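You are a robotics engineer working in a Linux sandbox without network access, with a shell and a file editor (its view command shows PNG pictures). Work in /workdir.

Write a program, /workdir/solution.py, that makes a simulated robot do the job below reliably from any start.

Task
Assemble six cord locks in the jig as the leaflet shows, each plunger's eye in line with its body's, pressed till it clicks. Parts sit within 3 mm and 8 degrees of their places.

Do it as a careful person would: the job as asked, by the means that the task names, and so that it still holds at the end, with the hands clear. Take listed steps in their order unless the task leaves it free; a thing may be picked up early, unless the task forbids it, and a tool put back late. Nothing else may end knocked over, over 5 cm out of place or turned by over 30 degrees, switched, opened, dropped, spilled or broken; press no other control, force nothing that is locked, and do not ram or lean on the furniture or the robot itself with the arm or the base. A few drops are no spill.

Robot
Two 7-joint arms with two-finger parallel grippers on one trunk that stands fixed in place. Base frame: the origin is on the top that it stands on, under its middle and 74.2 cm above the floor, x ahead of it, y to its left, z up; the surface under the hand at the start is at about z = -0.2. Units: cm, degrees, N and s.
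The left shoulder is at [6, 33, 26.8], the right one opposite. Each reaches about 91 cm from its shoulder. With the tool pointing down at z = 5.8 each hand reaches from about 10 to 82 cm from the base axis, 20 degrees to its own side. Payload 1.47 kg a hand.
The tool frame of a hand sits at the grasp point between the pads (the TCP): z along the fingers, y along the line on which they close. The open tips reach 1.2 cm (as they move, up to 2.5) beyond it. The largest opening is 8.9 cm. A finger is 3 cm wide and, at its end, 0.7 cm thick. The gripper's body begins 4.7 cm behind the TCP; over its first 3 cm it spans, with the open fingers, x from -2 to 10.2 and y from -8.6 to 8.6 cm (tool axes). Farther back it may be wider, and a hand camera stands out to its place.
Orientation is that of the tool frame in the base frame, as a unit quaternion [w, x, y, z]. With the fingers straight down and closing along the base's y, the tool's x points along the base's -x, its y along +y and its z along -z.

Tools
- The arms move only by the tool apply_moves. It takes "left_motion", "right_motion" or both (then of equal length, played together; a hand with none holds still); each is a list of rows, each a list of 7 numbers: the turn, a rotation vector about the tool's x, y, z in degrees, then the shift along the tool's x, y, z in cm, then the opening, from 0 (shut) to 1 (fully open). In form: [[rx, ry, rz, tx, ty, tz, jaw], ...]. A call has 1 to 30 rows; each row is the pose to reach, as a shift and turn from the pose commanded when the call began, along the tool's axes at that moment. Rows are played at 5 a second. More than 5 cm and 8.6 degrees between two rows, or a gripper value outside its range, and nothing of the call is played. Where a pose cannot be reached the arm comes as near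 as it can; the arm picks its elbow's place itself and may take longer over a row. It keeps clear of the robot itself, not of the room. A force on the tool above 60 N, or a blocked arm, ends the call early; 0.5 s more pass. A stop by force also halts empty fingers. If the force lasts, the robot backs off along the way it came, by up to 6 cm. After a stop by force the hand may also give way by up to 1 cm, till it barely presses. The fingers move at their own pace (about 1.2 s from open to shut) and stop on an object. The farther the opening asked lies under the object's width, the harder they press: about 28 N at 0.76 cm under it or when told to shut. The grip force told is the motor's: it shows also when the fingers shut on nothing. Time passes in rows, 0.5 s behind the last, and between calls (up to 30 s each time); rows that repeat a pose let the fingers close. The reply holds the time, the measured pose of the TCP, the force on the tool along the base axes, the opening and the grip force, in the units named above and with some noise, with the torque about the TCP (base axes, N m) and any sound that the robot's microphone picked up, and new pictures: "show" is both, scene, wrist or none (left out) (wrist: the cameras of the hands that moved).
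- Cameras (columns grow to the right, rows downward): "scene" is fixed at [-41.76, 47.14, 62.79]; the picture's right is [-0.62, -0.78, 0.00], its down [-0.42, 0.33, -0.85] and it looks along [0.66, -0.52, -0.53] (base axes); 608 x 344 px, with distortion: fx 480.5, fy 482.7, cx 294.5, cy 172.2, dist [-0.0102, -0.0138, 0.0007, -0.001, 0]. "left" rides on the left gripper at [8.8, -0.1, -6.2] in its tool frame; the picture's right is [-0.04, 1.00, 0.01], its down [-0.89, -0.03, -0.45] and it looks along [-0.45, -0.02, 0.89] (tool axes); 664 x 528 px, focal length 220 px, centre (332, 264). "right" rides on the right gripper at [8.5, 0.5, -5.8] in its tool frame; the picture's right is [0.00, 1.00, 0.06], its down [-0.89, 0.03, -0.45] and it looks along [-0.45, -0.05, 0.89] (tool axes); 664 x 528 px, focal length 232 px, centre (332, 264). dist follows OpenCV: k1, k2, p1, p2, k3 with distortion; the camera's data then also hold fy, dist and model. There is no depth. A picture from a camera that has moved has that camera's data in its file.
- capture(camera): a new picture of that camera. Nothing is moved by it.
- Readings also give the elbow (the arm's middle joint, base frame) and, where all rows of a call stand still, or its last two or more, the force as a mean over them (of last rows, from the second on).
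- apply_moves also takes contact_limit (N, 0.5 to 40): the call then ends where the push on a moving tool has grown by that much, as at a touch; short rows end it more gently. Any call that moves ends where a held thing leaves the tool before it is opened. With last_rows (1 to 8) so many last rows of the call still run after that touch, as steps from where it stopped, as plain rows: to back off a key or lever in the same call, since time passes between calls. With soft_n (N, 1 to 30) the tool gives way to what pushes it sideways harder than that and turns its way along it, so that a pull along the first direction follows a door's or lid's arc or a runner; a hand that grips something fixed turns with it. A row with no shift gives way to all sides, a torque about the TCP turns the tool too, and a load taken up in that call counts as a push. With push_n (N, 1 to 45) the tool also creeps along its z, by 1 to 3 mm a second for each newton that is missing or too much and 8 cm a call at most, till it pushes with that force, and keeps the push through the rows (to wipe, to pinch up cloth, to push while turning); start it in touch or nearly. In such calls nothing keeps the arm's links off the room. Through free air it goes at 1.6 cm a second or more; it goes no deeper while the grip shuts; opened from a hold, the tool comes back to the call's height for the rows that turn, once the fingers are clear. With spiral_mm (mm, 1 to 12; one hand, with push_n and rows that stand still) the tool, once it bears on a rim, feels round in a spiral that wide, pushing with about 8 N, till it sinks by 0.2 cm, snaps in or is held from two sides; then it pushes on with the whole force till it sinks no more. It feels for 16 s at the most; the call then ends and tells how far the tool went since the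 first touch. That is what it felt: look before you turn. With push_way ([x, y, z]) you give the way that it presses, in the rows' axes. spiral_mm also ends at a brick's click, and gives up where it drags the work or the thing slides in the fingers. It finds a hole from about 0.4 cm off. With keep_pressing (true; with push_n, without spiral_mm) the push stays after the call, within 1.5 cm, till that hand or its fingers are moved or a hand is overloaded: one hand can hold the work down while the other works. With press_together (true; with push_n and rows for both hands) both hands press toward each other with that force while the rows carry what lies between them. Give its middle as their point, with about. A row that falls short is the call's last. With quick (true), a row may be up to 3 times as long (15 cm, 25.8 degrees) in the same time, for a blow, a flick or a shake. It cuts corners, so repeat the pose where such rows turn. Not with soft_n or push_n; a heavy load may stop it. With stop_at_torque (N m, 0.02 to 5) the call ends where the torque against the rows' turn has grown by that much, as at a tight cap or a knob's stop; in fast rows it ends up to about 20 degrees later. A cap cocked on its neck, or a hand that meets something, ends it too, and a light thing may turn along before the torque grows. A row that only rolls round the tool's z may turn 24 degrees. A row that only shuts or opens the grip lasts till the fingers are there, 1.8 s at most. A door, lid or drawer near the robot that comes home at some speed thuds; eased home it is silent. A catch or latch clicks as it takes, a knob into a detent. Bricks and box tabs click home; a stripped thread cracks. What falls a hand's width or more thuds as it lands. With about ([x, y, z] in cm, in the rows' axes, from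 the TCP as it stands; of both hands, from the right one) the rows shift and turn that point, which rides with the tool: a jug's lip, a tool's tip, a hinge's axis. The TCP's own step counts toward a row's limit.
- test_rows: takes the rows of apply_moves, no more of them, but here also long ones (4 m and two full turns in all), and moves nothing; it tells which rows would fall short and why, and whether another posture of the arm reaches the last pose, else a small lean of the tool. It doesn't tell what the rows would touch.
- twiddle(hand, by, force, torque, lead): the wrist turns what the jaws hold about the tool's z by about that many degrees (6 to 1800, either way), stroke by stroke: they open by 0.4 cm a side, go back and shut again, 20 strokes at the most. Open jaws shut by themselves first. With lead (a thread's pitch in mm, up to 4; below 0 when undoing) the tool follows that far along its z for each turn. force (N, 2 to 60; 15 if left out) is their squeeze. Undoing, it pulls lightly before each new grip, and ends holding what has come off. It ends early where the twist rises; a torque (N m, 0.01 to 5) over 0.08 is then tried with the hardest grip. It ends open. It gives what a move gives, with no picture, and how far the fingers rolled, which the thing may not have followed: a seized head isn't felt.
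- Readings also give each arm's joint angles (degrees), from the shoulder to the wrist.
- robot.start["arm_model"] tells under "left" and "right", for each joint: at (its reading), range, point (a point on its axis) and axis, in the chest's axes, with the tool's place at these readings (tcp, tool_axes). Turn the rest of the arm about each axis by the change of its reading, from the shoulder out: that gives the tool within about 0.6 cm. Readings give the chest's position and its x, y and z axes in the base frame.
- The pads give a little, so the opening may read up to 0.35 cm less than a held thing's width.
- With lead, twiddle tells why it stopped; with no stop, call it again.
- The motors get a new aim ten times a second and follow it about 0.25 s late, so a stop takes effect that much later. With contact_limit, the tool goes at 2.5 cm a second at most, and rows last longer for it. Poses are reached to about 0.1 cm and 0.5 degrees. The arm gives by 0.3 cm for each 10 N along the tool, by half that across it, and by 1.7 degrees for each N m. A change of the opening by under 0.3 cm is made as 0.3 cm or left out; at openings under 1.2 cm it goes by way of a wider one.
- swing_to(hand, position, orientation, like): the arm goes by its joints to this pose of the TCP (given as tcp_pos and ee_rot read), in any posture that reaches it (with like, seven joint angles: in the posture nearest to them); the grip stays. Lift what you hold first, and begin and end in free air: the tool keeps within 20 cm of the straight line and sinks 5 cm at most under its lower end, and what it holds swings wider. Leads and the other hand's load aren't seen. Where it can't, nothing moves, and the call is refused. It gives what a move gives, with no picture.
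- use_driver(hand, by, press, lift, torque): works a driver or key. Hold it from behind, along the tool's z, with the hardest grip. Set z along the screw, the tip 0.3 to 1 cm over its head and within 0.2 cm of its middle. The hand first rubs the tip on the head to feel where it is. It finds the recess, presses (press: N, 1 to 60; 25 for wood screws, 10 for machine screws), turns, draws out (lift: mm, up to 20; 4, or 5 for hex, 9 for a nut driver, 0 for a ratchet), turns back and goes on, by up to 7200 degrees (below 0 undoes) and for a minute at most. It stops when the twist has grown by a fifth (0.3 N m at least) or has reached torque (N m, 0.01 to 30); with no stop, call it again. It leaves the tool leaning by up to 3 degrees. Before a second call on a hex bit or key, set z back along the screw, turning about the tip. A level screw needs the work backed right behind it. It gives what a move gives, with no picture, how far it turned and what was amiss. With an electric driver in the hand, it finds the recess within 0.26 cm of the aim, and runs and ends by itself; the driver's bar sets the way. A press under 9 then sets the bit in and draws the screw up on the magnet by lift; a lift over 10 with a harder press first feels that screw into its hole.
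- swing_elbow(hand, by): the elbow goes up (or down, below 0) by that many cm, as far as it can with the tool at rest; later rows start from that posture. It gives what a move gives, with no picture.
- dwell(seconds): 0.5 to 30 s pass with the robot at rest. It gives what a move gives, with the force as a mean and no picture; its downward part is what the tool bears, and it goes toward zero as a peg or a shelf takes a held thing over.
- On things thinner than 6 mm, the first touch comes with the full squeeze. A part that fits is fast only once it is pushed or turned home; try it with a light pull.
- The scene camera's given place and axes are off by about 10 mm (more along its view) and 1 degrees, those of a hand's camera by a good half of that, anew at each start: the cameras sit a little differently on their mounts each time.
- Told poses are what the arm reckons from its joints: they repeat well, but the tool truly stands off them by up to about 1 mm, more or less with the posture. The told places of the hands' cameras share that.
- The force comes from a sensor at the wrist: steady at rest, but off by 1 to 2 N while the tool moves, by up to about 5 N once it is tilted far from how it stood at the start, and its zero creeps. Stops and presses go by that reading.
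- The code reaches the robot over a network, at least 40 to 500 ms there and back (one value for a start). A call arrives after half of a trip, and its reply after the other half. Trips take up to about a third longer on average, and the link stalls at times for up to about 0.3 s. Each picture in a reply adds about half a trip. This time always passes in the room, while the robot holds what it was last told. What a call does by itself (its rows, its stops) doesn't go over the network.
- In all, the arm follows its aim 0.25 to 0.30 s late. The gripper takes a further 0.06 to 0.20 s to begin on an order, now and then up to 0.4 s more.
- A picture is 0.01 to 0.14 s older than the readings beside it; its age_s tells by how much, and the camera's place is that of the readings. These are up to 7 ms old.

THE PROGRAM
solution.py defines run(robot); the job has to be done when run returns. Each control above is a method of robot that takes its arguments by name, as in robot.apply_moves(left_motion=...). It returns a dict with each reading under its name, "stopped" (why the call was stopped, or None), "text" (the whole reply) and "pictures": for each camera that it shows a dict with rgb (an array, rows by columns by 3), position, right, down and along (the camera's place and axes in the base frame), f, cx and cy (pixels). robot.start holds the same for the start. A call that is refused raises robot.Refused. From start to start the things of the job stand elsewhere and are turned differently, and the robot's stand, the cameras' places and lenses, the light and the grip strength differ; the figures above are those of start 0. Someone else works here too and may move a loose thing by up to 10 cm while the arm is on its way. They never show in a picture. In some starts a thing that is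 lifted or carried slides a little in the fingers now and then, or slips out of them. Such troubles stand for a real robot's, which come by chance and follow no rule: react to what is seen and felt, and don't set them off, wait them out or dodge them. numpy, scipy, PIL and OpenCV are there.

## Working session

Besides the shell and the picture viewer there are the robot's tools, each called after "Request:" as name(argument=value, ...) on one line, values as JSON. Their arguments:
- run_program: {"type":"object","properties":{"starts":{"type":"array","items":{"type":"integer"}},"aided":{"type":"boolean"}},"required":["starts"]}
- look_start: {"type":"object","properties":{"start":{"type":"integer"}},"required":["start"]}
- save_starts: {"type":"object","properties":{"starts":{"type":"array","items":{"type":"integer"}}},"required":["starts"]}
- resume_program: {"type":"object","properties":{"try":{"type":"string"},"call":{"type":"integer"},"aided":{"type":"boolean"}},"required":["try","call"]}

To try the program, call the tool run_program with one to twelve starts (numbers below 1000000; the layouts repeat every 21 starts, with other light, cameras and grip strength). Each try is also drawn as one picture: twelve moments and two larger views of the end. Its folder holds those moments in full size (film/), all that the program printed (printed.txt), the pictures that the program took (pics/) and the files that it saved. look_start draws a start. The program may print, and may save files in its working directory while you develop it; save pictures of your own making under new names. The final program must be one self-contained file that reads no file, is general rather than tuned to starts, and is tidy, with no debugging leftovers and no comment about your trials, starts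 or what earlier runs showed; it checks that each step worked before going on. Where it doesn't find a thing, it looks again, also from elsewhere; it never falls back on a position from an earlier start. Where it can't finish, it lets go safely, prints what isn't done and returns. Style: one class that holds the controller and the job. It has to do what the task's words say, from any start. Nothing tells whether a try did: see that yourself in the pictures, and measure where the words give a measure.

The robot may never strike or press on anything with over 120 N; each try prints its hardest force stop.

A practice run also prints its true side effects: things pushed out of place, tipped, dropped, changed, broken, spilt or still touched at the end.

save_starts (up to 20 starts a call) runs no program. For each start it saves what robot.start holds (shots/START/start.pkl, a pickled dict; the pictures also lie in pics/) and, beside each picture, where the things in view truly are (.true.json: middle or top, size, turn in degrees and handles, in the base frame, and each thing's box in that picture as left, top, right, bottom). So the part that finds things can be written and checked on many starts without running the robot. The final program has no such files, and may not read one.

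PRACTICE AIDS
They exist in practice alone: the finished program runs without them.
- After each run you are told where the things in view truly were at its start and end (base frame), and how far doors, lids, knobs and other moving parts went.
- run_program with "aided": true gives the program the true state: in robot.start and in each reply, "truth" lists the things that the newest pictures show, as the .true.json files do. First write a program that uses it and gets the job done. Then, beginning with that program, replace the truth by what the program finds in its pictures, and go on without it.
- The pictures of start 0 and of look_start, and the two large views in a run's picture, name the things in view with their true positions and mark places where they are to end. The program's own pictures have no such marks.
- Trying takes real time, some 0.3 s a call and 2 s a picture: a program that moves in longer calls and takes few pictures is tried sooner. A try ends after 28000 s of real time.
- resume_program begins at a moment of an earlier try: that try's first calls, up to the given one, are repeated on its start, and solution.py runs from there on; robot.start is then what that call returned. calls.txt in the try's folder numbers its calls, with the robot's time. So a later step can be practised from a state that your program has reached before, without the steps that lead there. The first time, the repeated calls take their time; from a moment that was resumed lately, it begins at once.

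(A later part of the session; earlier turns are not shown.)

```bash
cd /workdir && cat src/40_camera* src/45_fit* src/50_survey* src/52_leaflet* src/54_racks*
```

```text
    # --------------------------------------------------------------- cameras

    @staticmethod
    def told_camera(picture):
        axes = np.transpose([picture["right"], picture["down"], picture["along"]])
        return pose_of(picture["position"], Rotation.from_matrix(axes).as_matrix())

    def make_view(self, arm, picture):
        view = Record(arm=arm, rgb=np.ascontiguousarray(picture["rgb"], np.uint8), f=picture["f"],
                      centre=np.array([picture["cx"], picture["cy"]]) - 0.5,
                      told=self.told_camera(picture), tool=self.told_pose(arm),
                      joints=self.joints(arm), gap=self.reply[arm.hand + "_finger_gap"], marks=None)
        self.locate_view(view)
        return view

    def locate_view(self, view):
        """Work out where a picture was truly taken, and what the hand hides of it."""
        arm = view.arm
        view.pose = self.sag(arm, view.joints, arm.errors) @ view.told @ small_pose(arm.errors[:6])
        tool = view.pose @ np.linalg.inv(arm.mount)
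        inner, tip = view.gap / 2, self.tip_reach(view.gap)
        outlines = [[(2.4, y, z) for y in (-5.3, 5.3) for z in (-4.6, -7.5)]]
        for side in (1, -1):
            outlines += [[(1.6, side * (inner + y), tip - z) for y, z in corners] for corners in (
                ((-0.1, -0.1), (0.8, -0.1), (1.4, 4), (-0.1, 4)),
                ((-0.1, 4), (2, 3.8), (5.3, 7), (0, 7.5), (-1.5, 6)))]
        view.free = np.ones(view.rgb.shape[:2], np.uint8)
        for outline in outlines:
            corners = placed(tool, np.r_[outline, np.multiply(outline, [-1, 1, 1])])
            cv2.fillConvexPoly(view.free, cv2.convexHull(np.int32(self.project(view, corners))), 0)

    def look(self, arm):
        """A picture from a hand that has come to rest."""
        self.play(arm, [arm.aim], show="wrist")
        return self.make_view(arm, self.reply["pictures"][arm.hand])

    @staticmethod
    def project(view, points):
        local = (points - view.pose[:3, 3]) @ view.pose[:3, :3]
        return view.centre + view.f * local[..., :2] / np.maximum(local[..., 2:], 0.05)

    @staticmethod
    def pick_pixels(image, pixels):
        """The image's values at a grid of pixel places; zero outside it."""
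        return cv2.remap(image, np.float32(np.clip(pixels, -9, 9999)), None, cv2.INTER_LINEAR)

    @staticmethod
    def grid(plane, across, down, step):
        """Points of a frame's x-y plane, as rows (y) by columns (x)."""
        x, y = np.meshgrid(np.arange(*across, step), np.arange(*down, step))
        return plane[:3, 3] + x[..., None] * plane[:3, 0] + y[..., None] * plane[:3, 1]

    def in_sight(self, view, points, solids=()):
        """Which points of a grid the picture shows, with none of the boxes in front of them."""
        seen = self.pick_pixels(view.free * np.uint8(255), self.project(view, points)) == 255
        return seen & ~self.screened(view, points, solids)

    @staticmethod
    def screened(view, points, solids):
        hidden = np.zeros(points.shape[:-1], bool)
        for solid in solids:
            eye = (view.pose[:3, 3] - solid.pose[:3, 3]) @ solid.pose[:3, :3]
            rays = (points - view.pose[:3, 3]) @ solid.pose[:3, :3] + 1e-9
            enter, leave = 0.0, 1.0
            for i in range(3):
                a, b = (solid.half[i] - eye[i]) / rays[..., i], (-solid.half[i] - eye[i]) / rays[..., i]
                enter, leave = np.maximum(enter, np.minimum(a, b)), np.minimum(leave, np.maximum(a, b))
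            hidden |= enter < leave
        return hidden

    def match_new_views(self):
        """Pair up the landmarks of each new picture with those of the earlier ones."""
        finder, matcher = cv2.SIFT_create(1200, 3, 0.015, 10, 1.6, True), cv2.BFMatcher()
        for j, view in enumerate(self.views):
            if view.marks is not None:
                continue
            marks, view.looks = finder.detectAndCompute(
                cv2.cvtColor(view.rgb, cv2.COLOR_RGB2GRAY), cv2.erode(view.free, np.ones((9, 9))))
            view.marks = (np.reshape([mark.pt for mark in marks], (-1, 2)) - view.centre) / view.f
            for i, earlier in enumerate(self.views[:j]):
                if min(len(earlier.marks), len(view.marks)) < 10:
                    continue
                pairs = np.reshape([[i, j, *earlier.marks[a.queryIdx], *view.marks[a.trainIdx]]
                                    for a, b in matcher.knnMatch(earlier.looks, view.looks, k=2)
                                    if a.distance < 0.75 * b.distance], (-1, 6))
                moved = np.linalg.norm(pairs[:, 2:4] - pairs[:, 4:], axis=1) > 0.02
                self.matches = np.r_[self.matches, pairs[moved]]

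    @staticmethod
    def cross_rays(cameras, matches):
        """For matched landmarks: how far the rays miss (pixels), where they meet, if that is sound."""
        first, second = (cameras[matches[:, k].astype(int)] for k in (0, 1))
        a, b = (np.einsum("nij,nj->ni", camera[:, :3, :2], marks) + camera[:, :3, 2]
                for camera, marks in ((first, matches[:, 2:4]), (second, matches[:, 4:])))
        base, normal = second[:, :3, 3] - first[:, :3, 3], np.cross(a, b)
        slopes = [np.einsum("nji,nj->ni", camera[:, :3, :2], np.cross(base, ray))
                  for camera, ray in ((first, b), (second, a))]
        miss = 240 * np.sum(normal * base, 1) / (np.linalg.norm(np.hstack(slopes), axis=1) + 1e-9)
        depths = np.array([np.sum(np.cross(base, ray) * normal, 1) for ray in (b, a)])
        depths /= np.sum(normal ** 2, 1) + 1e-12
        sound = np.all((depths > 6) & (depths < 90), 0) & (np.sum(unit(a) * unit(b), 1) < 0.99)
        return miss, first[:, :3, 3] + a * depths[0][:, None], sound

    def calibrate(self):
        """Find the errors of the camera mounts and joint readings; return the landmarks' places."""
        self.match_new_views()
        arms = list(self.arms.values())
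        told = np.array([view.told for view in self.views])
        joints = np.array([view.joints for view in self.views])
        owned = [np.array([view.arm is arm for view in self.views]) for arm in arms]
        spread = np.tile([1.0] * 3 + [0.7] * 3 + [0.015] * 6, 2)

        def cameras(errors):
            poses = told.copy()
            for arm, mine, own in zip(arms, owned, errors.reshape(2, 12)):
                poses[mine] = self.sag(arm, joints[mine], own) @ told[mine] @ small_pose(own[:6])
            return poses

        errors = np.concatenate([arm.errors for arm in arms])
        miss, _, sound = self.cross_rays(cameras(errors), self.matches)
        matches = self.matches[sound & (np.abs(miss) < 30)]
        for tolerance in np.geomspace(8, 0.1, 20).clip(0.35):
            miss = self.cross_rays(cameras(errors), matches)[0]
            weight = 1 / np.sqrt(tolerance ** 2 + miss ** 2)
            slopes = np.transpose([(self.cross_rays(cameras(errors + step), matches)[0] - miss) * 1e4
                                   for step in 1e-4 * np.eye(24)])
            errors = errors - np.linalg.lstsq(np.r_[slopes * weight[:, None], np.diag(1 / spread)],
                                              np.r_[miss * weight, errors / spread], rcond=None)[0]
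        for arm, own in zip(arms, errors.reshape(2, 12)):
            mounts = np.array([np.linalg.inv(v.tool) @ v.told for v in self.views if v.arm is arm])
            mean = Rotation.from_matrix(mounts[:, :3, :3]).mean().as_matrix()
            arm.errors, arm.mount = own, pose_of(mounts[:, :3, 3].mean(0), mean) @ small_pose(own[:6])
        for view in self.views:
            self.locate_view(view)
        miss, points, sound = self.cross_rays(cameras(errors), matches)
        return points[sound & (np.abs(miss) < 1)]


    # ------------------------------------------------- fitting shapes to edges

    def find_edges(self, view, shape, pose, scale, reach, solids=()):
        """Where the picture has the shape's edges: their points, pixels, normals and contrast."""
        points, tangents = visible_edges(shape, (view.pose[:3, 3] - pose[:3, 3]) @ pose[:3, :3] / scale)
        world = placed(pose, points * scale)
        pixels = self.project(view, world)
        along = self.project(view, placed(pose, (points + tangents) * scale)) - pixels
        normals = unit(along) @ [[0, 1], [-1, 0]]
        steps = np.arange(-reach - 2, reach + 2.1, 0.5)
        places = pixels[:, None] + steps[:, None] * normals[:, None]
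        profile = np.mean([self.pick_pixels(view.rgb, places + share * along[:, None])
                           for share in (-0.33, 0, 0.33)], axis=0)
        slope = ndimage.gaussian_filter1d(profile, 1.3, axis=1, order=1, mode="nearest")
        slope = np.linalg.norm(slope - 0.5 * slope.mean(2, keepdims=True), axis=2)
        peaks = (slope == ndimage.maximum_filter1d(slope, 3)) & (np.abs(steps) <= reach)
        best = np.argmax(peaks * slope / (1 + (steps / reach) ** 2), 1).clip(1)
        before, at, after = (slope[np.arange(len(best)), best + k] for k in (-1, 0, 1))
        shift = steps[best] + 0.25 * (after - before) / np.maximum(2 * at - before - after, 1e-6)
        contrast = peaks.any(1) * at ** 2 / (at ** 2 + 1.5 ** 2)
        seen = (self.pick_pixels(view.free, places[:, [1, -2]]).all(1)
                & (np.linalg.norm(along, axis=1) > 0.5) & ~self.screened(view, world, solids))
        return Record(points=points[seen], normals=normals[seen], contrast=contrast[seen],
                      pixels=(pixels + np.clip(shift, -reach, reach)[:, None] * normals)[seen])

    def fit(self, shape, pose, scale, views, spread, reaches=(4, 3, 2, 2), solids=()):
        """Move a shape onto its edges in the pictures; return pose, scale and how well it fits.

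        The spread tells how far it may shift and turn along the base axes, and change its size.
        """
        if not views:
            return pose, scale, 0.0
        spread = np.array(spread, float)
        free, change = np.flatnonzero(spread), np.zeros(7)
        middle = placed(pose, shape.points * scale).mean(0)

        def moved(by):
            return pose_of(middle) @ small_pose(by[:6]) @ pose_of(-middle) @ pose, scale + by[6]

        def misses(by):
            trial, size = moved(by)
            return np.concatenate([
                np.sum((self.project(view, placed(trial, e.points * size)) - e.pixels) * e.normals, 1)
                for view, e in zip(views, edges)])

        for reach in reaches:
            edges = [self.find_edges(view, shape, *moved(change), reach, solids) for view in views]
            contrast = np.concatenate([e.contrast for e in edges])
            if not contrast.any():
                return pose, scale, 0.0
            miss = misses(change)
            slopes = np.transpose([(misses(change + step) - miss) * 1e4 for step in 1e-4 * np.eye(7)[free]])
            for tolerance in (reach / 2, reach / 4, reach / 4):
                weight = np.sqrt(contrast / (tolerance ** 2 + miss ** 2))
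                step = np.linalg.lstsq(np.r_[slopes * weight[:, None], np.diag(1 / spread[free])],
                                       np.r_[miss * weight, change[free] / spread[free]], rcond=None)[0]
                change[free] -= step
                miss = miss - slopes @ step
        return *moved(change), np.sum(contrast * np.exp(-(miss / 0.8) ** 2)) / (len(miss) + 10)

    # ---------------------------------------------------------- the workplace

    def jig_boxes(self):
        return [box(self.jig.pose @ pose_of(np.multiply(middle, self.scale)), np.multiply(half, self.scale))
                for middle, half in (([0, -0.4, -1], [12, 2.5, 1]), ([0, -0.4, -1.5], [14.1, 1.3, 0.75]))]

    def furniture(self):
        """Boxes round everything that the robot has to keep clear of, except the parts."""
        solids = [box(pose_of([0, 0, self.table - 50]), [300, 300, 50])]
        if self.jig:
            solids += self.jig_boxes()
        if self.leaflet:
            sheet = self.leaflet
            wall = sheet.pose @ pose_of(rotation=turn(X, -60)) @ pose_of(28 * Y)
            solids += [box(sheet.pose @ pose_of(-10 * Z), [sheet.width / 2, sheet.height, 10]),
                       box(wall, [100, 10, 150])]
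        return solids + self.racks

    def screens(self):
        """Boxes round the larger things that may stand in the line of sight."""
        return self.furniture()[1:] + self.trunk + self.feet

    def vantages(self, point, height, arms=None, lean=0, facing=None, bearing=None):
        """Ways to look at a point, from above or aslant along a bearing, with the cost of each."""
        screens = self.screens()
        solids = self.furniture()[:1] + screens + self.fences + self.part_boxes()
        yaws = np.arange(0, 360, 30)
        rotations = turn(Z, yaws) @ turn(Y, lean) @ POINTING_DOWN
        stands = [(0, 0), *itertools.product((0.4, 0.9), range(0, 360, 45))]
        options = []
        for arm, rise, (share, way) in itertools.product(arms or self.arms.values(), (1, 1.2, 1.5), stands):
            eye = point + rise * height * (Z + share * turn(Z, way + (bearing or 0)) @ X)
            if self.screened(Record(pose=pose_of(eye)), point, screens):
                continue
            poses = pose_of(eye - rotations @ arm.mount[:3, 3], rotations)
            sight = (point - eye) @ (poses @ arm.mount)[:, :3, :3]
            tips = ([1.6, 0, self.tip_reach(arm.gap)] - arm.mount[:3, 3]) @ arm.mount[:3, :3]
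            across, down = sight[:, :2].T / sight[:, 2].clip(0.01)
            usable = ((np.abs(across) < 1.1) & (down > -0.85) & (down < tips[1] / tips[2] + 0.1)
                      & ((np.abs(across) > 0.5) | (down < tips[1] / tips[2] - 0.25))
                      & (self.hand_gap(arm, poses, arm.gap, solids) > 2))
            wanted = 0 if bearing is None else 0.9
            cost = 3 * (rise - 1) + 3 * abs(share * np.exp(1j * np.radians(wrap(way, 180))) - wanted)
            for yaw, pose in zip(yaws[usable], poses[usable]):
                trip = (np.linalg.norm(pose[:3, 3] - arm.aim[:3, 3]) / 40
                        + np.linalg.norm(turn_vector(pose[:3, :3].T @ arm.aim[:3, :3])) / 150)
                askew = 0 if facing is None else abs(wrap(yaw - facing)) / 20
                options.append(Record(arm=arm, pose=pose, cost=cost + trip + askew))
        return options

    def look_at(self, point, height, **how):
        """A picture of a point from about that height above it, or None."""
        for option in itertools.islice(self.easiest(self.vantages(point, height, **how)), 4):
            if self.travel(option.arm, option.pose):
                return self.look(option.arm)
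        return None

    def keep(self, view):
        if view:
            self.views.append(view)

    def overlay(self, views, images, points, solids=()):
        """The mean of what the pictures show at the points of a grid, and how many show each."""
        total, count = 0, 0
        for view, image in zip(views, images):
            seen = self.in_sight(view, points, solids)
            total = total + (self.pick_pixels(image, self.project(view, points)).T * np.float32(seen).T).T
            count = count + seen
        return (total.T / np.maximum(count, 1).T).T.astype(np.float32), count

    def find_jig(self):
        """Look for a grey bar on the wood, and make sure of it by the edges of its nests."""
        greys = [np.log((view.rgb[..., 2] + np.float32(10)) / (view.rgb[..., 0] + np.float32(10)))
                 for view in self.views]
        guesses, step, middle = [], 0.3, np.array([32, -5, 0])
        for height in (0, 1, 2, 3):
            points = self.grid(pose_of(middle + height * Z), (-48, 48.1), (-48, 48.1), step)
            grey = self.overlay(self.views, greys, points)[0]
            for yaw in range(-180, 0, 3):
                turned = cv2.warpAffine(grey, cv2.getRotationMatrix2D((160, 160), yaw, 1), None)
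                along, across = cv2.blur(turned, (25, 4)), cv2.blur(turned, (6, 15))
                score = np.min([np.roll(along, (5 * side, by), (0, 1)) - np.roll(along, (12 * side, by), (0, 1))
                                for side in (1, -1) for by in (-25, 0, 25)]
                               + [np.roll(across, 33 * side, 1) - np.roll(across, 50 * side, 1)
                                  for side in (1, -1)], axis=0)
                score = cv2.blur(score, (11, 3))
                row, column = np.unravel_index(score.argmax(), score.shape)
                place = middle + turn(Z, yaw) @ [(column - 160) * step, (row - 160) * step, height]
                guesses.append((score.max(), yaw, place))
        fits = [self.fit(JIG, pose_of(place, turn(Z, yaw + half)) @ pose_of(0.4 * Y), 1.0, self.views,
                         (2, 2, 2, 0, 0, 10, 0.1), (10, 7, 5, 3, 2, 2))
                for _, yaw, place in sorted(guesses, key=lambda guess: -guess[0])[:4] for half in (0, 180)]
        return max(fits, key=lambda fit: fit[2])

    def set_jig(self, pose, scale, quality):
        if quality > 0.45 and 0.8 < scale < 1.25:
            self.jig, self.scale = Record(pose=pose), scale
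            self.table = pose[2, 3] - JIG_HEIGHT * scale

    def find_leaflet(self, landmarks):
        """The leaning plane behind the jig on which most landmarks lie.

        Its frame stands on the table, with x to the reader's right and y up the sheet.
        """
        local = (landmarks - self.jig.pose[:3, 3]) @ self.jig.pose[:3, :3]
        marks = landmarks[(local[:, 2] > 1) & (local[:, 2] < 24) & (np.hypot(*local.T[:2]) < 50)]
        best = (0, None, None)
        for yaw in np.arange(-170, -10, 0.5):
            rotation = turn(Z, yaw) @ turn(X, 60)
            depths = np.sort(marks @ rotation[:, 2])
            counts = np.searchsorted(depths, depths + 0.3) - np.arange(len(depths))
            if counts.max(initial=0) > best[0]:
                best = counts.max(), rotation, depths[counts.argmax()] + 0.15
        count, rotation, depth = best
        if count >= 20:
            on = np.median(marks[np.abs(marks @ rotation[:, 2] - depth) < 0.3] @ rotation, axis=0)
            middle = rotation @ on
            foot = middle - rotation[:, 1] * (middle[2] - self.table) / rotation[2, 1]
            self.leaflet = Record(pose=pose_of(foot, rotation), width=90, height=30)
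        return count

    def take_bearings(self):
        """Look the bench over from high up, till the jig and the leaflet are found."""
        self.views = [self.make_view(arm, self.robot.start["pictures"][hand])
                      for hand, arm in self.arms.items()]
        middle = np.mean([arm.aim[1, 3] for arm in self.arms.values()])
        for aside in (0, 18, -18):
            for arm, side in zip(self.arms.values(), (1, -1)):
                for ahead, out, facing in ((31, 10, 0), (30, -4, 60), (30, 2, 150)):
                    self.keep(self.look_at(np.array([ahead, middle + side * (out + aside), 0]), 28,
                                           arms=[arm], facing=side * facing))
            landmarks = self.calibrate()
            self.set_jig(*self.find_jig())
            if self.jig:
                self.find_leaflet(landmarks)
            if self.leaflet:
                return True
        return False

    def bench_spots(self):
        """Places to look at, in a zigzag over the bench."""
        return placed(self.jig.pose, np.array([(x, y * (-1) ** i, 0.5) for i, x in enumerate(range(-27, 40, 13))
                                               for y in (-15, 0, 15)]))

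    def scan_bench(self):
        """Take close pictures of the leaflet, the jig and the bench round it, and calibrate on them."""
        jig, sheet = self.jig.pose, self.leaflet.pose
        ahead = angle_about(Z, X, sheet[:3, 1])
        spots = self.bench_spots()
        divide = np.clip(np.median(spots[:, 1]), -20, 20)
        for arm, side in zip(reversed(self.arms.values()), (-1, 1)):
            for x, y, height, lean, facing in ((12, 5, 17, 0, 0), (4, 9, 14, -30, 0), (0, 8, 19, 0, 90),
                                               (8, 6, 20, 25, 170)):
                self.keep(self.look_at(placed(sheet, np.array([[x, y, 1]]))[0], height, arms=[arm],
                                       lean=lean, facing=ahead + side * facing))
            for height, lean, facing in ((17, 25, 90), (14, -20, 60), (17, 25, 0)):
                self.keep(self.look_at(jig[:3, 3] + Z, height, arms=[arm], lean=lean,
                                       facing=ahead + side * facing))
            for spot in spots[side * (spots[:, 1] - divide) > 0][::-side]:
                self.keep(self.look_at(spot, 21, arms=[arm]))
        landmarks = self.calibrate()
        self.set_jig(*self.fit(JIG, jig, self.scale, self.nearest_views(jig[:3, 3] + Z, 12),
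                               (1, 1, 1, 0, 0, 5, 0.1), (8, 5, 3, 2, 2)))
        self.find_leaflet(landmarks)

    def nearest_views(self, point, count, views=None):
        """The pictures that show a point and its surroundings best."""
        around = point + np.array([[[0, 0, 0], [1, 1, 0], [1, -1, 0], [-1, 1, 0], [-1, -1, 0]]])
        solids = self.screens()
        showing = [view for view in (self.views if views is None else views)
                   if self.in_sight(view, around).all() and not self.screened(view, point, solids)]
        return sorted(showing, key=lambda view: np.linalg.norm(view.pose[:3, 3] - point))[:count]

    def read_leaflet(self):
        """The colours of the six dots in the view from above, from left to right, or None."""
        step, left = 0.08, -32
        points = self.grid(self.leaflet.pose, (left, -left), (1, 28), step)
        coarse, solids = points[:150:10, 200:600:10], self.jig_boxes() + self.trunk
        views = [view for view in self.views if self.in_sight(view, coarse, solids).mean() > 0.4]
        views = sorted(views, key=lambda view: np.linalg.norm(view.pose[:3, 3] - points[70, 520]))[:8]
        whites = [np.median(self.pick_pixels(view.rgb, self.project(view, coarse))
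                            [self.in_sight(view, coarse, solids)], axis=0) for view in views]
        sheet = self.overlay(views, [np.float32(view.rgb / white) for view, white in zip(views, whites)],
                             points, solids)[0]
        sheet = cv2.GaussianBlur(sheet, None, 1.5)
        vivid = np.ptp(sheet, axis=2)
        best = (0, None, None, None)
        for pitch in np.arange(14, 28, 0.2):
            beside = [np.roll(vivid, side * round(pitch / 2), axis) for side in (1, -1) for axis in (0, 1)]
            dots, offsets = vivid - np.max(beside, axis=0), np.int32(np.round((np.arange(6) - 2.5) * pitch))
            six = np.array([np.roll(dots, -offset, 1) for offset in offsets])
            score = six.min(0) + 0.3 * six.mean(0)
            row, column = np.unravel_index(score.argmax(), score.shape)
            if score[row, column] > best[0]:
                best = score[row, column], pitch * step, row, column + offsets
        score, pitch, row, columns = best
        if score < 0.08:
            return None
        self.leaflet = Record(pose=self.leaflet.pose @ pose_of((left + columns.mean() * step - 8.2 * pitch) * X),
                              width=26 * pitch, height=16.5 * pitch)
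        self.dbg = score, sheet[row, columns]
        return [colour_name(rgb) for rgb in sheet[row, columns]]

    def edge_map(self, points):
        """How well the pictures agree on an edge at each point of a grid, at twice its normal's angle."""
        total, count = 0, 0.3
        for view in self.views:
            top = np.log(self.pick_pixels(view.rgb, self.project(view, points)) + np.float32(15))
            slope = cv2.Sobel(top, -1, 1, 0) + 1j * cv2.Sobel(top, -1, 0, 1)
            weight = self.weight(view, points, self.trunk)
            total = total + weight * np.sum(slope ** 2, 2) / (np.sum(np.abs(slope) ** 2, 2) + 0.15)
            count = count + weight
        return total / count

    def weight(self, view, points, solids=()):
        """How much a picture counts at the points of a grid."""
        distance = np.linalg.norm(points - view.pose[:3, 3], axis=-1)
        return self.in_sight(view, points, solids) * (25 / np.maximum(distance, 22)) ** 3

    def find_racks(self):
        """Boxes round the two empty racks, which lie flat or stand on an edge."""
        step, centre, guesses = 0.2, 220, []
        for size in (RACK, np.take(RACK, [0, 2, 1])):
            length, width, height = np.multiply(size, self.scale)
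            middle = np.r_[placed(self.jig.pose, np.array([[4, 8, 0]]))[0, :2], self.table + height]
            points = self.grid(pose_of(middle), *[(-centre * step, (centre + 0.5) * step)] * 2, step)
            edges = self.edge_map(points) * (clearance(points[..., None, :] - height * Z, 0, self.jig_boxes()) > 0.1)
            a, b = round(length / 2 / step), round(width / 2 / step - 0.3)
            for yaw in np.arange(0, 180, 1.0):
                turned = cv2.warpAffine(np.float32(np.real(edges * np.exp(-2j * np.radians(yaw)))),
                                        cv2.getRotationMatrix2D((centre, centre), yaw, 1), None)
                along, across = cv2.blur(-turned, (a, 1)), cv2.dilate(cv2.blur(turned, (1, 2 * b - 1)), None)
                sides = np.array([np.roll(along, (i * b, j * (a // 2)), (0, 1)) for i in (1, -1) for j in (1, -1)]
                                 + [np.roll(across, j * a, 1) for j in (1, -1)])
                score = (sides.min(0) + sides.mean(0)) / 2
                for row, column in np.argwhere((score > 0.1) & (score == cv2.dilate(score, np.ones((41, 41))))):
                    place = middle + turn(Z, yaw) @ [(column - centre) * step, (row - centre) * step, -height / 2]
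                    guesses.append((score[row, column],
                                    box(pose_of(place, turn(Z, yaw)), [length / 2, width / 2, height / 2], 0.3)))
        self.racks = []
        for _, rack in sorted(guesses, key=lambda guess: -guess[0]):
            spine = placed(rack.pose, np.linspace([-1, 0, -0.8], [1, 0, -0.8], 20) * rack.half)
            if len(self.racks) < 2 and clearance(spine, 0.5, self.racks + self.jig_boxes()) > 0:
                shape = make_shape([(plate(*2 * rack.half[:2], 0.15), -rack.half[2], rack.half[2])])
                rack.pose = self.fit(shape, rack.pose, 1, self.nearest_views(rack.pose[:3, 3], 12),
                                     (0.2, 0.2, 0, 0, 0, 1, 0), (3, 2))[0]
                self.racks.append(rack)
```

```bash
cd /workdir && cat src/56_parts* src/60_plan*
```

```text
    # ------------------------------------------------------- finding the parts

    def part_box(self, part):
        shape = SHAPES[part.kind]
        return box(part.pose @ pose_of(shape.middle * self.scale), shape.half * self.scale,
                   shape.half[1] * self.scale)

    def part_boxes(self, but=None):
        return [self.part_box(part) for part in self.parts if part is not but]

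    def middle(self, part):
        return self.part_box(part).pose[:3, 3]

    def floor(self, points):
        """The height of what a part would rest on at these places."""
        heights = np.full(points.shape[:-1], self.table)
        for solid in self.jig_boxes() + self.racks + self.feet:
            under = box_distance(points * [1, 1, 0] + solid.pose[2, 3] * Z, solid) < 0
            heights = np.where(under, np.maximum(heights, solid.pose[2, 3] + solid.half[2]), heights)
        return heights

    def tints(self, view, points):
        """How much more of each colour the picture has at these points than wood or grey have."""
        image = cv2.transform(np.log(view.rgb + np.float32(10)), np.float32(list(TINTS.values())))
        nearest = points.reshape(-1, 3)[np.linalg.norm(points - view.pose[:3, 3], axis=-1).argmin()]
        table = self.grid(pose_of([*nearest[:2], self.table]), (-10, 10), (-10, 10), 0.7)
        wood = self.pick_pixels(image, self.project(view, table))[self.in_sight(view, table, self.screens())]
        image -= np.maximum(np.median(wood if len(wood) else image[-1], axis=0), [0.15, 0.15, 0.15, -9])
        image[..., 3] *= 1 - cv2.dilate(np.uint8(cv2.blur(image[..., 2], (3, 3)) > 0.35), np.ones((5, 5)))
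        return dict(zip(TINTS, cv2.split(self.pick_pixels(image, self.project(view, points)))))

    def find_spots(self, views, centre, half):
        """Places round a centre where the pictures agree on a small patch of one of the colours."""
        if not views:
            return []
        step, screens = 0.15, self.screens()
        points = self.grid(pose_of(centre, self.jig.pose[:3, :3]), *np.outer(half, [-1, 1]), step)
        points[..., 2] = self.floor(points) + 0.6
        bare = clearance(points[..., None, :] * [1, 1, 0] + self.table * Z, 0.2, screens) > 0
        maps, seen = dict.fromkeys(TINTS, 0), 0.05
        for view in views:
            weight = np.float32(self.weight(view, points, screens))
            maps = {colour: maps[colour] + weight * tint for colour, tint in self.tints(view, points).items()}
            seen = seen + weight
        vivid = np.max([maps[colour] for colour in HUES], axis=0) / seen
        bare &= cv2.dilate(np.uint8(vivid > 0.5), np.ones((5, 5))) == 0
        spots = []
        for colour in TINTS:
            tint, steel = maps[colour] / seen, colour == "steel"
            known = np.float32((seen > 0.3) & (bare | (not steel)))
            hoop = cv2.circle(np.zeros((31, 31), np.float32), (15, 15), 7 if steel else 13, 1, 2)
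            around = np.sqrt(cv2.filter2D(known * np.maximum(tint, 0) ** 2, -1, hoop).clip(0)
                             / (cv2.filter2D(known, -1, hoop) + 1))
            score = cv2.GaussianBlur(known * tint, None, 2 if steel else 3) - around * (1.5 if steel else 0.7)
            peaks = (score == cv2.dilate(score, np.ones((13, 13)))) & (score > (0.04 if steel else 0.15))
            spots += [Record(colour=colour, place=points[i, j], score=score[i, j])
                      for i, j in np.argwhere(peaks & (steel | (tint == vivid)))]
        return sorted(spots, key=lambda spot: -spot.score)

    def resting(self, kind, rotation, place):
        """The pose of a part that rests with its middle over a place."""
        shape = SHAPES[kind]
        lowest = ((shape.points - shape.middle) @ rotation[2]).min() * self.scale
        in_nest = np.linalg.norm((placed(self.jig.pose, NESTS * self.scale) - place)[:, :2], axis=1).min() < 0.7
        height = self.floor(place) - lowest - (in_nest and abs(rotation[2, 2]) > 0.9) * NEST_DEPTH * self.scale
        return pose_of([*place[:2], height], rotation) @ pose_of(-shape.middle * self.scale)

    def match_patch(self, colour, kind, poses, views, solids, reach=0.8):
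        """Shift the poses over the level to cover a colour: the best score, its pose, the colour's strength."""
        shape, step, half = SHAPES[kind], 0.06 if kind == "spring" else 0.1, 32
        centre, margin = placed(poses[0], shape.middle[None] * self.scale)[0], round(reach / step)
        points = self.grid(pose_of(centre), *[np.array([-half - margin, half + margin + 0.5]) * step] * 2, step)
        weights, tints = [], []
        for view in views:
            eye = view.pose[:3, 3]
            behind = eye + (points - eye) * (eye[2] - self.table) / (eye[2] - centre[2])
            weights.append(np.float32(self.weight(view, behind if colour == "steel" else points, solids)))
            tints.append(weights[-1] * self.tints(view, points)[colour].clip(-0.1, 0.6))
        best = (0, poses[0], 0)
        for pose in poses:
            covered, size = np.zeros((2, 2 * margin + 1, 2 * margin + 1)) + 1e-3
            for view, weight, tint in zip(views, weights, tints):
                eye, drawn = view.pose[:3, 3], np.zeros((2 * half + 1,) * 2, np.uint8)
                for hull in shape.hulls:
                    rays = placed(pose, hull * self.scale) - eye
                    flat = (eye - centre + rays * (centre[2] - eye[2]) / rays[:, 2:])[:, :2]
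                    flat = np.int32((flat / step + half) * 16)
                    if kind == "spring":
                        coils = np.int32(np.linspace(*np.split(flat, 2), 8))
                        coils = np.int32(coils * 0.9 + coils.mean(1, keepdims=True) * 0.1)
                        cv2.polylines(drawn, coils, True, 255, 1, cv2.LINE_AA, 4)
                    else:
                        cv2.fillConvexPoly(drawn, cv2.convexHull(flat), 255, cv2.LINE_8, 4)
                drawn = cv2.GaussianBlur(drawn / np.float32(255), None, 0.1 / step)
                covered = covered + cv2.matchTemplate(tint, drawn, cv2.TM_CCORR)
                size = size + cv2.matchTemplate(weight, drawn ** 2, cv2.TM_CCORR).clip(0)
            score = cv2.resize(covered / np.sqrt(size), None, fx=5, fy=5, interpolation=cv2.INTER_CUBIC)
            _, top, _, at = cv2.minMaxLoc(score)
            if top > best[0]:
                shift = ((np.array(at) - 2) / 5 - margin) * step
                best = top, pose_of([*shift, 0]) @ pose, top / np.sqrt(size[at[1] // 5, at[0] // 5] + 1)
        return best

    def face_the_marks(self, part, views):
        """Turn a part about its axis, and a body end over end, to where the pictures show its holes."""
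        middle, (holes, facings, steps) = SHAPES[part.kind].middle, MARKS[part.kind].transpose(1, 0, 2)
        poses = spun(part.pose, np.arange(-90, 90, 3.0))
        if part.kind == "body":
            poses = np.r_[poses, poses @ pose_of(2 * middle * self.scale, turn(X, 180))]
        score = 0
        for view in views:
            places = [placed(poses, (holes + side * steps) * self.scale) for side in (0, 1, -1)]
            hole, *walls = (np.log(self.pick_pixels(view.rgb, self.project(view, place)) + 15.0) for place in places)
            darker, paler = (np.min([(wall - hole) @ mix for wall in walls], axis=0).clip(0)
                             for mix in ((0.5, 0.5, 0.5), TINTS[part.colour]))
            contrast = paler + darker * (np.sum(holes * facings, 1) > 0)
            square = np.sum(unit(view.pose[:3, 3] - places[0]) * (facings @ poses[:, :3, :3].transpose(0, 2, 1)), 2)
            score = score + np.sum(contrast * np.clip(square - 0.3, 0, 0.25)
                                   * self.weight(view, places[0], self.screens()), axis=1)
        part.pose = poses[np.argmax(score)]
        roll = wrap(angle_about(part.pose[:3, 2], part.pose[:3, 1], Z), 180)
        if 45 < tilt(part.pose) < 135 and abs(roll) < 25:
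            part.pose = spun(part.pose, roll)

    def refit(self, part, views):
        """Correct the pose of a resting part by the pictures; tell how well it then fits."""
        solids = self.screens() + self.part_boxes(but=part)
        if part.kind == "spring":
            poses = [self.resting("spring", turn(Z, yaw) @ part.pose[:3, :3], self.middle(part))
                     for yaw in (range(-12, 13, 2) if tilt(part.pose) > 45 else [0])]
            _, part.pose, strength = self.match_patch("steel", "spring", poses, views[:8], solids)
            return min(1, 3 * strength)
        part.pose, _, quality = self.fit(SHAPES[part.kind], part.pose, self.scale, views[:8],
                                         (0.3, 0.3, 0, 0, 0, 8, 0), (3, 2, 2), solids)
        return quality

    def identify(self, spot, views):
        """The part that lies at a spot: its kind, its pose and how well the pictures bear that out."""
        views = self.nearest_views(spot.place + 0.5 * Z, 16, views)
        steel, guesses = spot.colour == "steel", []
        solids = self.screens() + self.part_boxes()
        for kind in ("spring",) if steel else ("body", "plunger"):
            for lean in TILTS[kind]:
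                yaws = [0] if lean % 180 == 0 else range(0, 360 if kind == "plunger" else 180, 10)
                poses = [self.resting(kind, turn(Z, yaw) @ turn(X, lean), spot.place) for yaw in yaws]
                cover, pose, _ = self.match_patch(spot.colour, kind, poses, views[:8], solids)
                guesses.append((cover, Record(kind=kind, colour=spot.colour, pose=pose, nest=None)))
        most = max(cover for cover, _ in guesses)
        guesses = [(cover / max(most, 1e-6), part) for cover, part in guesses if cover >= 0.8 * most]
        for _, part in guesses:
            for _ in range(2):
                if not steel:
                    self.face_the_marks(part, views)
                part.quality = self.refit(part, views)
        return max(guesses, key=lambda guess: guess[0] + (0 if steel else guess[1].quality))[1]

    def tries_at(self, place):
        return sum(np.linalg.norm((place - tried)[:2]) < 1 for tried in self.tried)

    def lacking(self, kind, colour):
        """How many more parts of this sort the job needs than are known."""
        return (sum(colour in (nest.colour, "steel") for nest in self.nests)
                - sum((part.kind, part.colour) == (kind, colour) for part in self.parts))

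    def forget(self, part):
        self.parts = [known for known in self.parts if known is not part]

    def take_stock(self, views, centre, half):
        """Note anew which loose parts lie in an area, up to as many as the job needs."""
        area = box(pose_of(centre, self.jig.pose[:3, :3]), [*half, 99])
        bench = box(self.jig.pose @ pose_of(BENCH[0]), [*BENCH[1], 99])
        self.parts = [part for part in self.parts if part.nest or box_distance(self.middle(part), area) > 0]
        known, found = list(self.parts), []
        for spot in self.find_spots(views, centre, np.add(half, 3)):
            if (box_distance(spot.place, area) < 0.5 and box_distance(spot.place, bench) < 0
                    and clearance(spot.place[None], 0.2, self.part_boxes()) > 0):
                part = self.identify(spot, views)
                if part.quality > 0.36:
                    self.parts.append(part)
                    found.append((spot.score * part.quality ** 2 / (1 + self.tries_at(spot.place)), part))
        self.parts = known
        for _, part in sorted(found, key=lambda find: -find[0]):
            if self.lacking(part.kind, part.colour) > 0:
                self.parts.append(part)
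        self.fence_in()

    def fence_in(self):
        """Count the bench beyond where the job's own things have lain as taken by other people's."""
        marks = [self.middle(part) for part in self.parts] + [0 * X, self.leaflet.pose[:3, 3]]
        marks, ways = placed(np.linalg.inv(self.jig.pose), np.array(marks)), np.array([X, -X, Y])
        self.extent = np.maximum(self.extent, (marks @ ways.T).max(0))
        self.fences = [box(self.jig.pose @ pose_of(way * (extent + gap + 50) - JIG_HEIGHT * Z),
                           np.abs(way) * -100 + [150, 150, height])
                       for way, extent in zip(ways, self.extent) for gap, height in ((2.7, 3.5), (8, 13))]
        for arm in self.arms.values():
            arm.strains.clear()

    def views_of(self, part):
        """Close pictures of a part: from above, and aslant from both sides of its eye."""
        eye = angle_about(Z, X, part.pose[:3, 0]) + 90
        bearings = (eye + 90, None) if part.kind == "spring" else (eye - 35, eye + 35, None)
        views = [self.look_at(self.middle(part) + 0.3 * Z, 12, bearing=bearing) for bearing in bearings]
        return [view for view in views if view]

    def search_near(self, place):
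        """Look over the bench round a place, and note anew what lies there."""
        place = np.r_[place[:2], self.table + 2]
        around = place + 9 * turn(Z, np.arange(0, 360, 90) + 35 * len(self.tried)) @ X
        views = [self.look_at(spot, 20) for spot in [place, *around]]
        self.take_stock([view for view in views if view], place, (14, 14))

    def search_bench(self):
        """Look over the whole bench, each time from other places, and note anew what lies on it."""
        spots = self.bench_spots() + 4 * turn(Z, 110 * len(self.tried)) @ X
        views = [self.look_at(spot, 21) for spot in spots]
        self.take_stock([view for view in views if view], placed(self.jig.pose, np.array(BENCH[:1]))[0], BENCH[1])

    # --------------------------------------------------------- planning grips

    def crowding(self, arm, poses, gaps, solids):
        """The cost of tool poses for how near the hand comes to things; infinite where it would touch."""
        tips = placed(poses, np.concatenate([self.finger_points(gap) for gap in gaps]))
        near = [solid for solid in solids[1:] if box_distance(poses[:, :3, 3], solid).min() < 5]
        fingers = np.minimum(clearance(tips, 0, near), 2 * (tips[..., 2].min(1) - self.table) - 0.1)
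        palm = self.hand_gap(arm, poses, max(gaps), solids, fingers=False)
        cost = 12 * np.maximum(0, 0.45 - fingers) ** 2 + 1.5 * np.maximum(0, 1.5 - palm) ** 2
        return np.where((fingers > 0.02) & (palm > 0.3), cost, np.inf)

    def obstacles(self, *passable):
        return (self.furniture() + self.fences + self.trunk + self.feet
                + [self.part_box(part) for part in self.parts if not any(part is p for p in passable)])

    def pinches(self, part):
        """Where the fingers can close on a part: point, direction, width, and if it can go in so."""
        _, flat_way, axis = part.pose[:3, :3].T
        if abs(axis[2]) > 0.7:
            ways = turn(axis, np.arange(0, 360, 15)) @ flat_way
        else:
            ways = np.outer((1, -1), unit(np.cross(Z, axis)))
            outline = placed(part.pose, SHAPES[part.kind].points * self.scale)
            for way in np.cross(Z, ways):
                yield self.middle(part), way, 2 * SHAPES[part.kind].half[2] * self.scale, False
                for diagonal in turn(Z, np.array([-35, 35])) @ way:
                    corners = outline[np.argsort(outline @ diagonal)[[0, -1]]]
                    yield corners.mean(0), diagonal, np.ptp(corners @ diagonal), False
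        for (i, (height, radius, flat)), way in itertools.product(enumerate(HOLDS[part.kind]), ways):
            square = abs(way @ flat_way)
            if radius == flat or len(ways) == 2 or not 0.8 < square < 0.99:
                point = part.pose[:3, 3] + height * self.scale * axis
                if i == 0 or abs(axis[2]) < 0.7 or axis[2] < 0:
                    yield point, way, 2 * self.scale * (flat if square > 0.99 else radius), i == 0

    def grips(self, part, to_fit):
        """The grips on a resting part for which there is room, each with its cost."""
        leans, asides, depths = np.transpose(list(itertools.product(
            np.arange(-60, 61, 7.5 if 45 < tilt(part.pose) < 135 else 15), (-1, -0.5, 0, 0.5, 1), (0.42, 0.28))))
        solids, outline = self.obstacles(part), placed(part.pose, SHAPES[part.kind].points * self.scale)
        options = []
        for point, way, width, fits in self.pinches(part):
            down = unit(way * way[2] - Z)
            shifts = np.c_[asides * (1.5 - depths), 0 * depths, depths - self.tip_reach(width)]
            poses = pose_of(point, np.c_[np.cross(way, down), way, down] @ turn(Y, leans)) @ pose_of(shifts)
            loads = np.linalg.inv(poses) @ part.pose
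            slant = 180 - tilt(loads)
            x, y, z = placed(np.linalg.inv(poses), outline).T
            jammed = np.any((abs(x) < 1.6) & (z < self.tip_reach(width) + 0.1) & (abs(y) > width / 2 + 0.2), 0)
            usable = np.flatnonzero(~jammed & ((fits & (slant < 53)) if to_fit else True))
            if not len(usable):
                continue
            costs = (leans / 40) ** 2 + to_fit * (slant / 40) ** 2 + 0.4 * asides ** 2 + 10 * (0.42 - depths)
            costs += 8 * max(0, width / self.scale - 2 * SHAPES[part.kind].half[2])
            for arm in self.arms.values():
                wide, narrow = (self.crowding(arm, poses[usable], (width, width + play), solids) for play in (0.9, 0.5))
                for i, cost, play in zip(usable, np.minimum(wide, narrow + 0.5), np.where(wide < narrow + 0.5, 0.9, 0.5)):
                    if np.isfinite(cost):
                        options.append(Record(arm=arm, pose=poses[i], load=loads[i],
                                              width=width, opening=width + play, cost=cost + costs[i]))
        return options

    def plan(self, part, goals, costs, nest=None):
        """The easiest way to take a part and bring it to one of the goals, or None."""
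        solids, best = self.obstacles(part, *(nest.parts if nest and part.kind == "plunger" else [])), None
        for grip in itertools.islice(self.easiest(self.grips(part, bool(nest)), 3000), 150):
            if best and grip.cost + 1.5 + min(costs) > best.cost:
                break
            poses = goals @ np.linalg.inv(grip.load)
            totals = (grip.cost + costs + (not nest) * ((180 - tilt(poses)) / 40) ** 2
                      + self.crowding(grip.arm, poses, (grip.width, grip.width + 0.6), solids))
            options = [Record(arm=grip.arm, pose=pose, grip=grip, goal=goal, cost=total)
                       for pose, goal, total in zip(poses, goals, totals)
                       if total < (best.cost if best else np.inf) and abs(pose[2, 1]) < 0.3]
            found = next(self.easiest(options, 60), None)
            if found and (not best or found.cost < best.cost):
                best = found
        return best

    def plan_fitting(self, part, nest):
        """The easiest way to take a part straight into a nest, or None."""
        yaws = np.arange(0, 360, 30 if part.kind == "spring" else 180)
        seats = SEATS[part.kind]
        goals = np.concatenate([spun(raised(self.nest_pose(nest), seat * self.scale), yaws)
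                                for seat in seats])
        costs = np.repeat(2.0 * np.arange(len(seats)), len(yaws))
        plan = self.plan(part, goals, costs, nest)
        if not plan and part.kind == "spring" and tilt(part.pose) > 45:
            part.pose = part.pose @ pose_of(2 * SHAPES["spring"].middle * self.scale, turn(X, 180))
            plan = self.plan(part, goals, costs, nest)
        return plan

    def clearings(self, part):
        """A few places on the bench with much room round them."""
        points = self.grid(raised(self.jig.pose, -JIG_HEIGHT * self.scale), (-24, 38), (-18, 18), 1.5).reshape(-1, 3)
        room = np.minimum(clearance(points[:, None], 0, self.obstacles(part)[1:]),
                          clearance(points[:, None] + 10 * Z, 8, self.screens()))
        places = []
        while len(places) < 4 and room.max() > 2.8:
            places.append(points[room.argmax()])
            room[np.linalg.norm(points - places[-1], axis=1) < 9] = 0
        return places

    def plan_setting_aside(self, part, nest):
        """The easiest way to move a part to a clearing; with a nest, so that it can go there next."""
        now, leans = tilt(part.pose), [(0, 4)]
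        if now > 135:
            leans.append((-60, 0))
        elif now > 45 and part.kind == "body":
            leans.append((-now, 0))
        hinge = part.pose[:3, 0] if now > 135 else np.cross(Z, part.pose[:3, 2])
        goals = [(self.resting(part.kind, turn(Z, yaw) @ turn(hinge, lean) @ part.pose[:3, :3], place), cost + 0.3 * i)
                 for i, place in enumerate(self.clearings(part)) for lean, cost in leans for yaw in range(0, 360, 45)]
        if not goals:
            return None
        (goals, costs), pose, plans = map(np.array, zip(*goals)), part.pose, []
        while len(plans) < 8:
            plan = self.plan(part, goals, costs)
            if not plan or not nest or not 45 < tilt(plan.goal) < 100:
                return plans[0] if plans else plan
            part.pose = plan.goal
            onward, part.pose = self.plan_fitting(part, nest), pose
            plan.cost = onward.cost if onward else np.inf
            plans = sorted([*plans, plan], key=lambda known: known.cost)
            if plan.cost < EASY:
                break
            costs[np.abs(goals - plan.goal).max((1, 2)) < 0.1] = np.inf
        return plans[0]

    def nest_pose(self, nest):
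        """The pose of the foot of the body in a nest."""
        return self.jig.pose @ nest.seat
```

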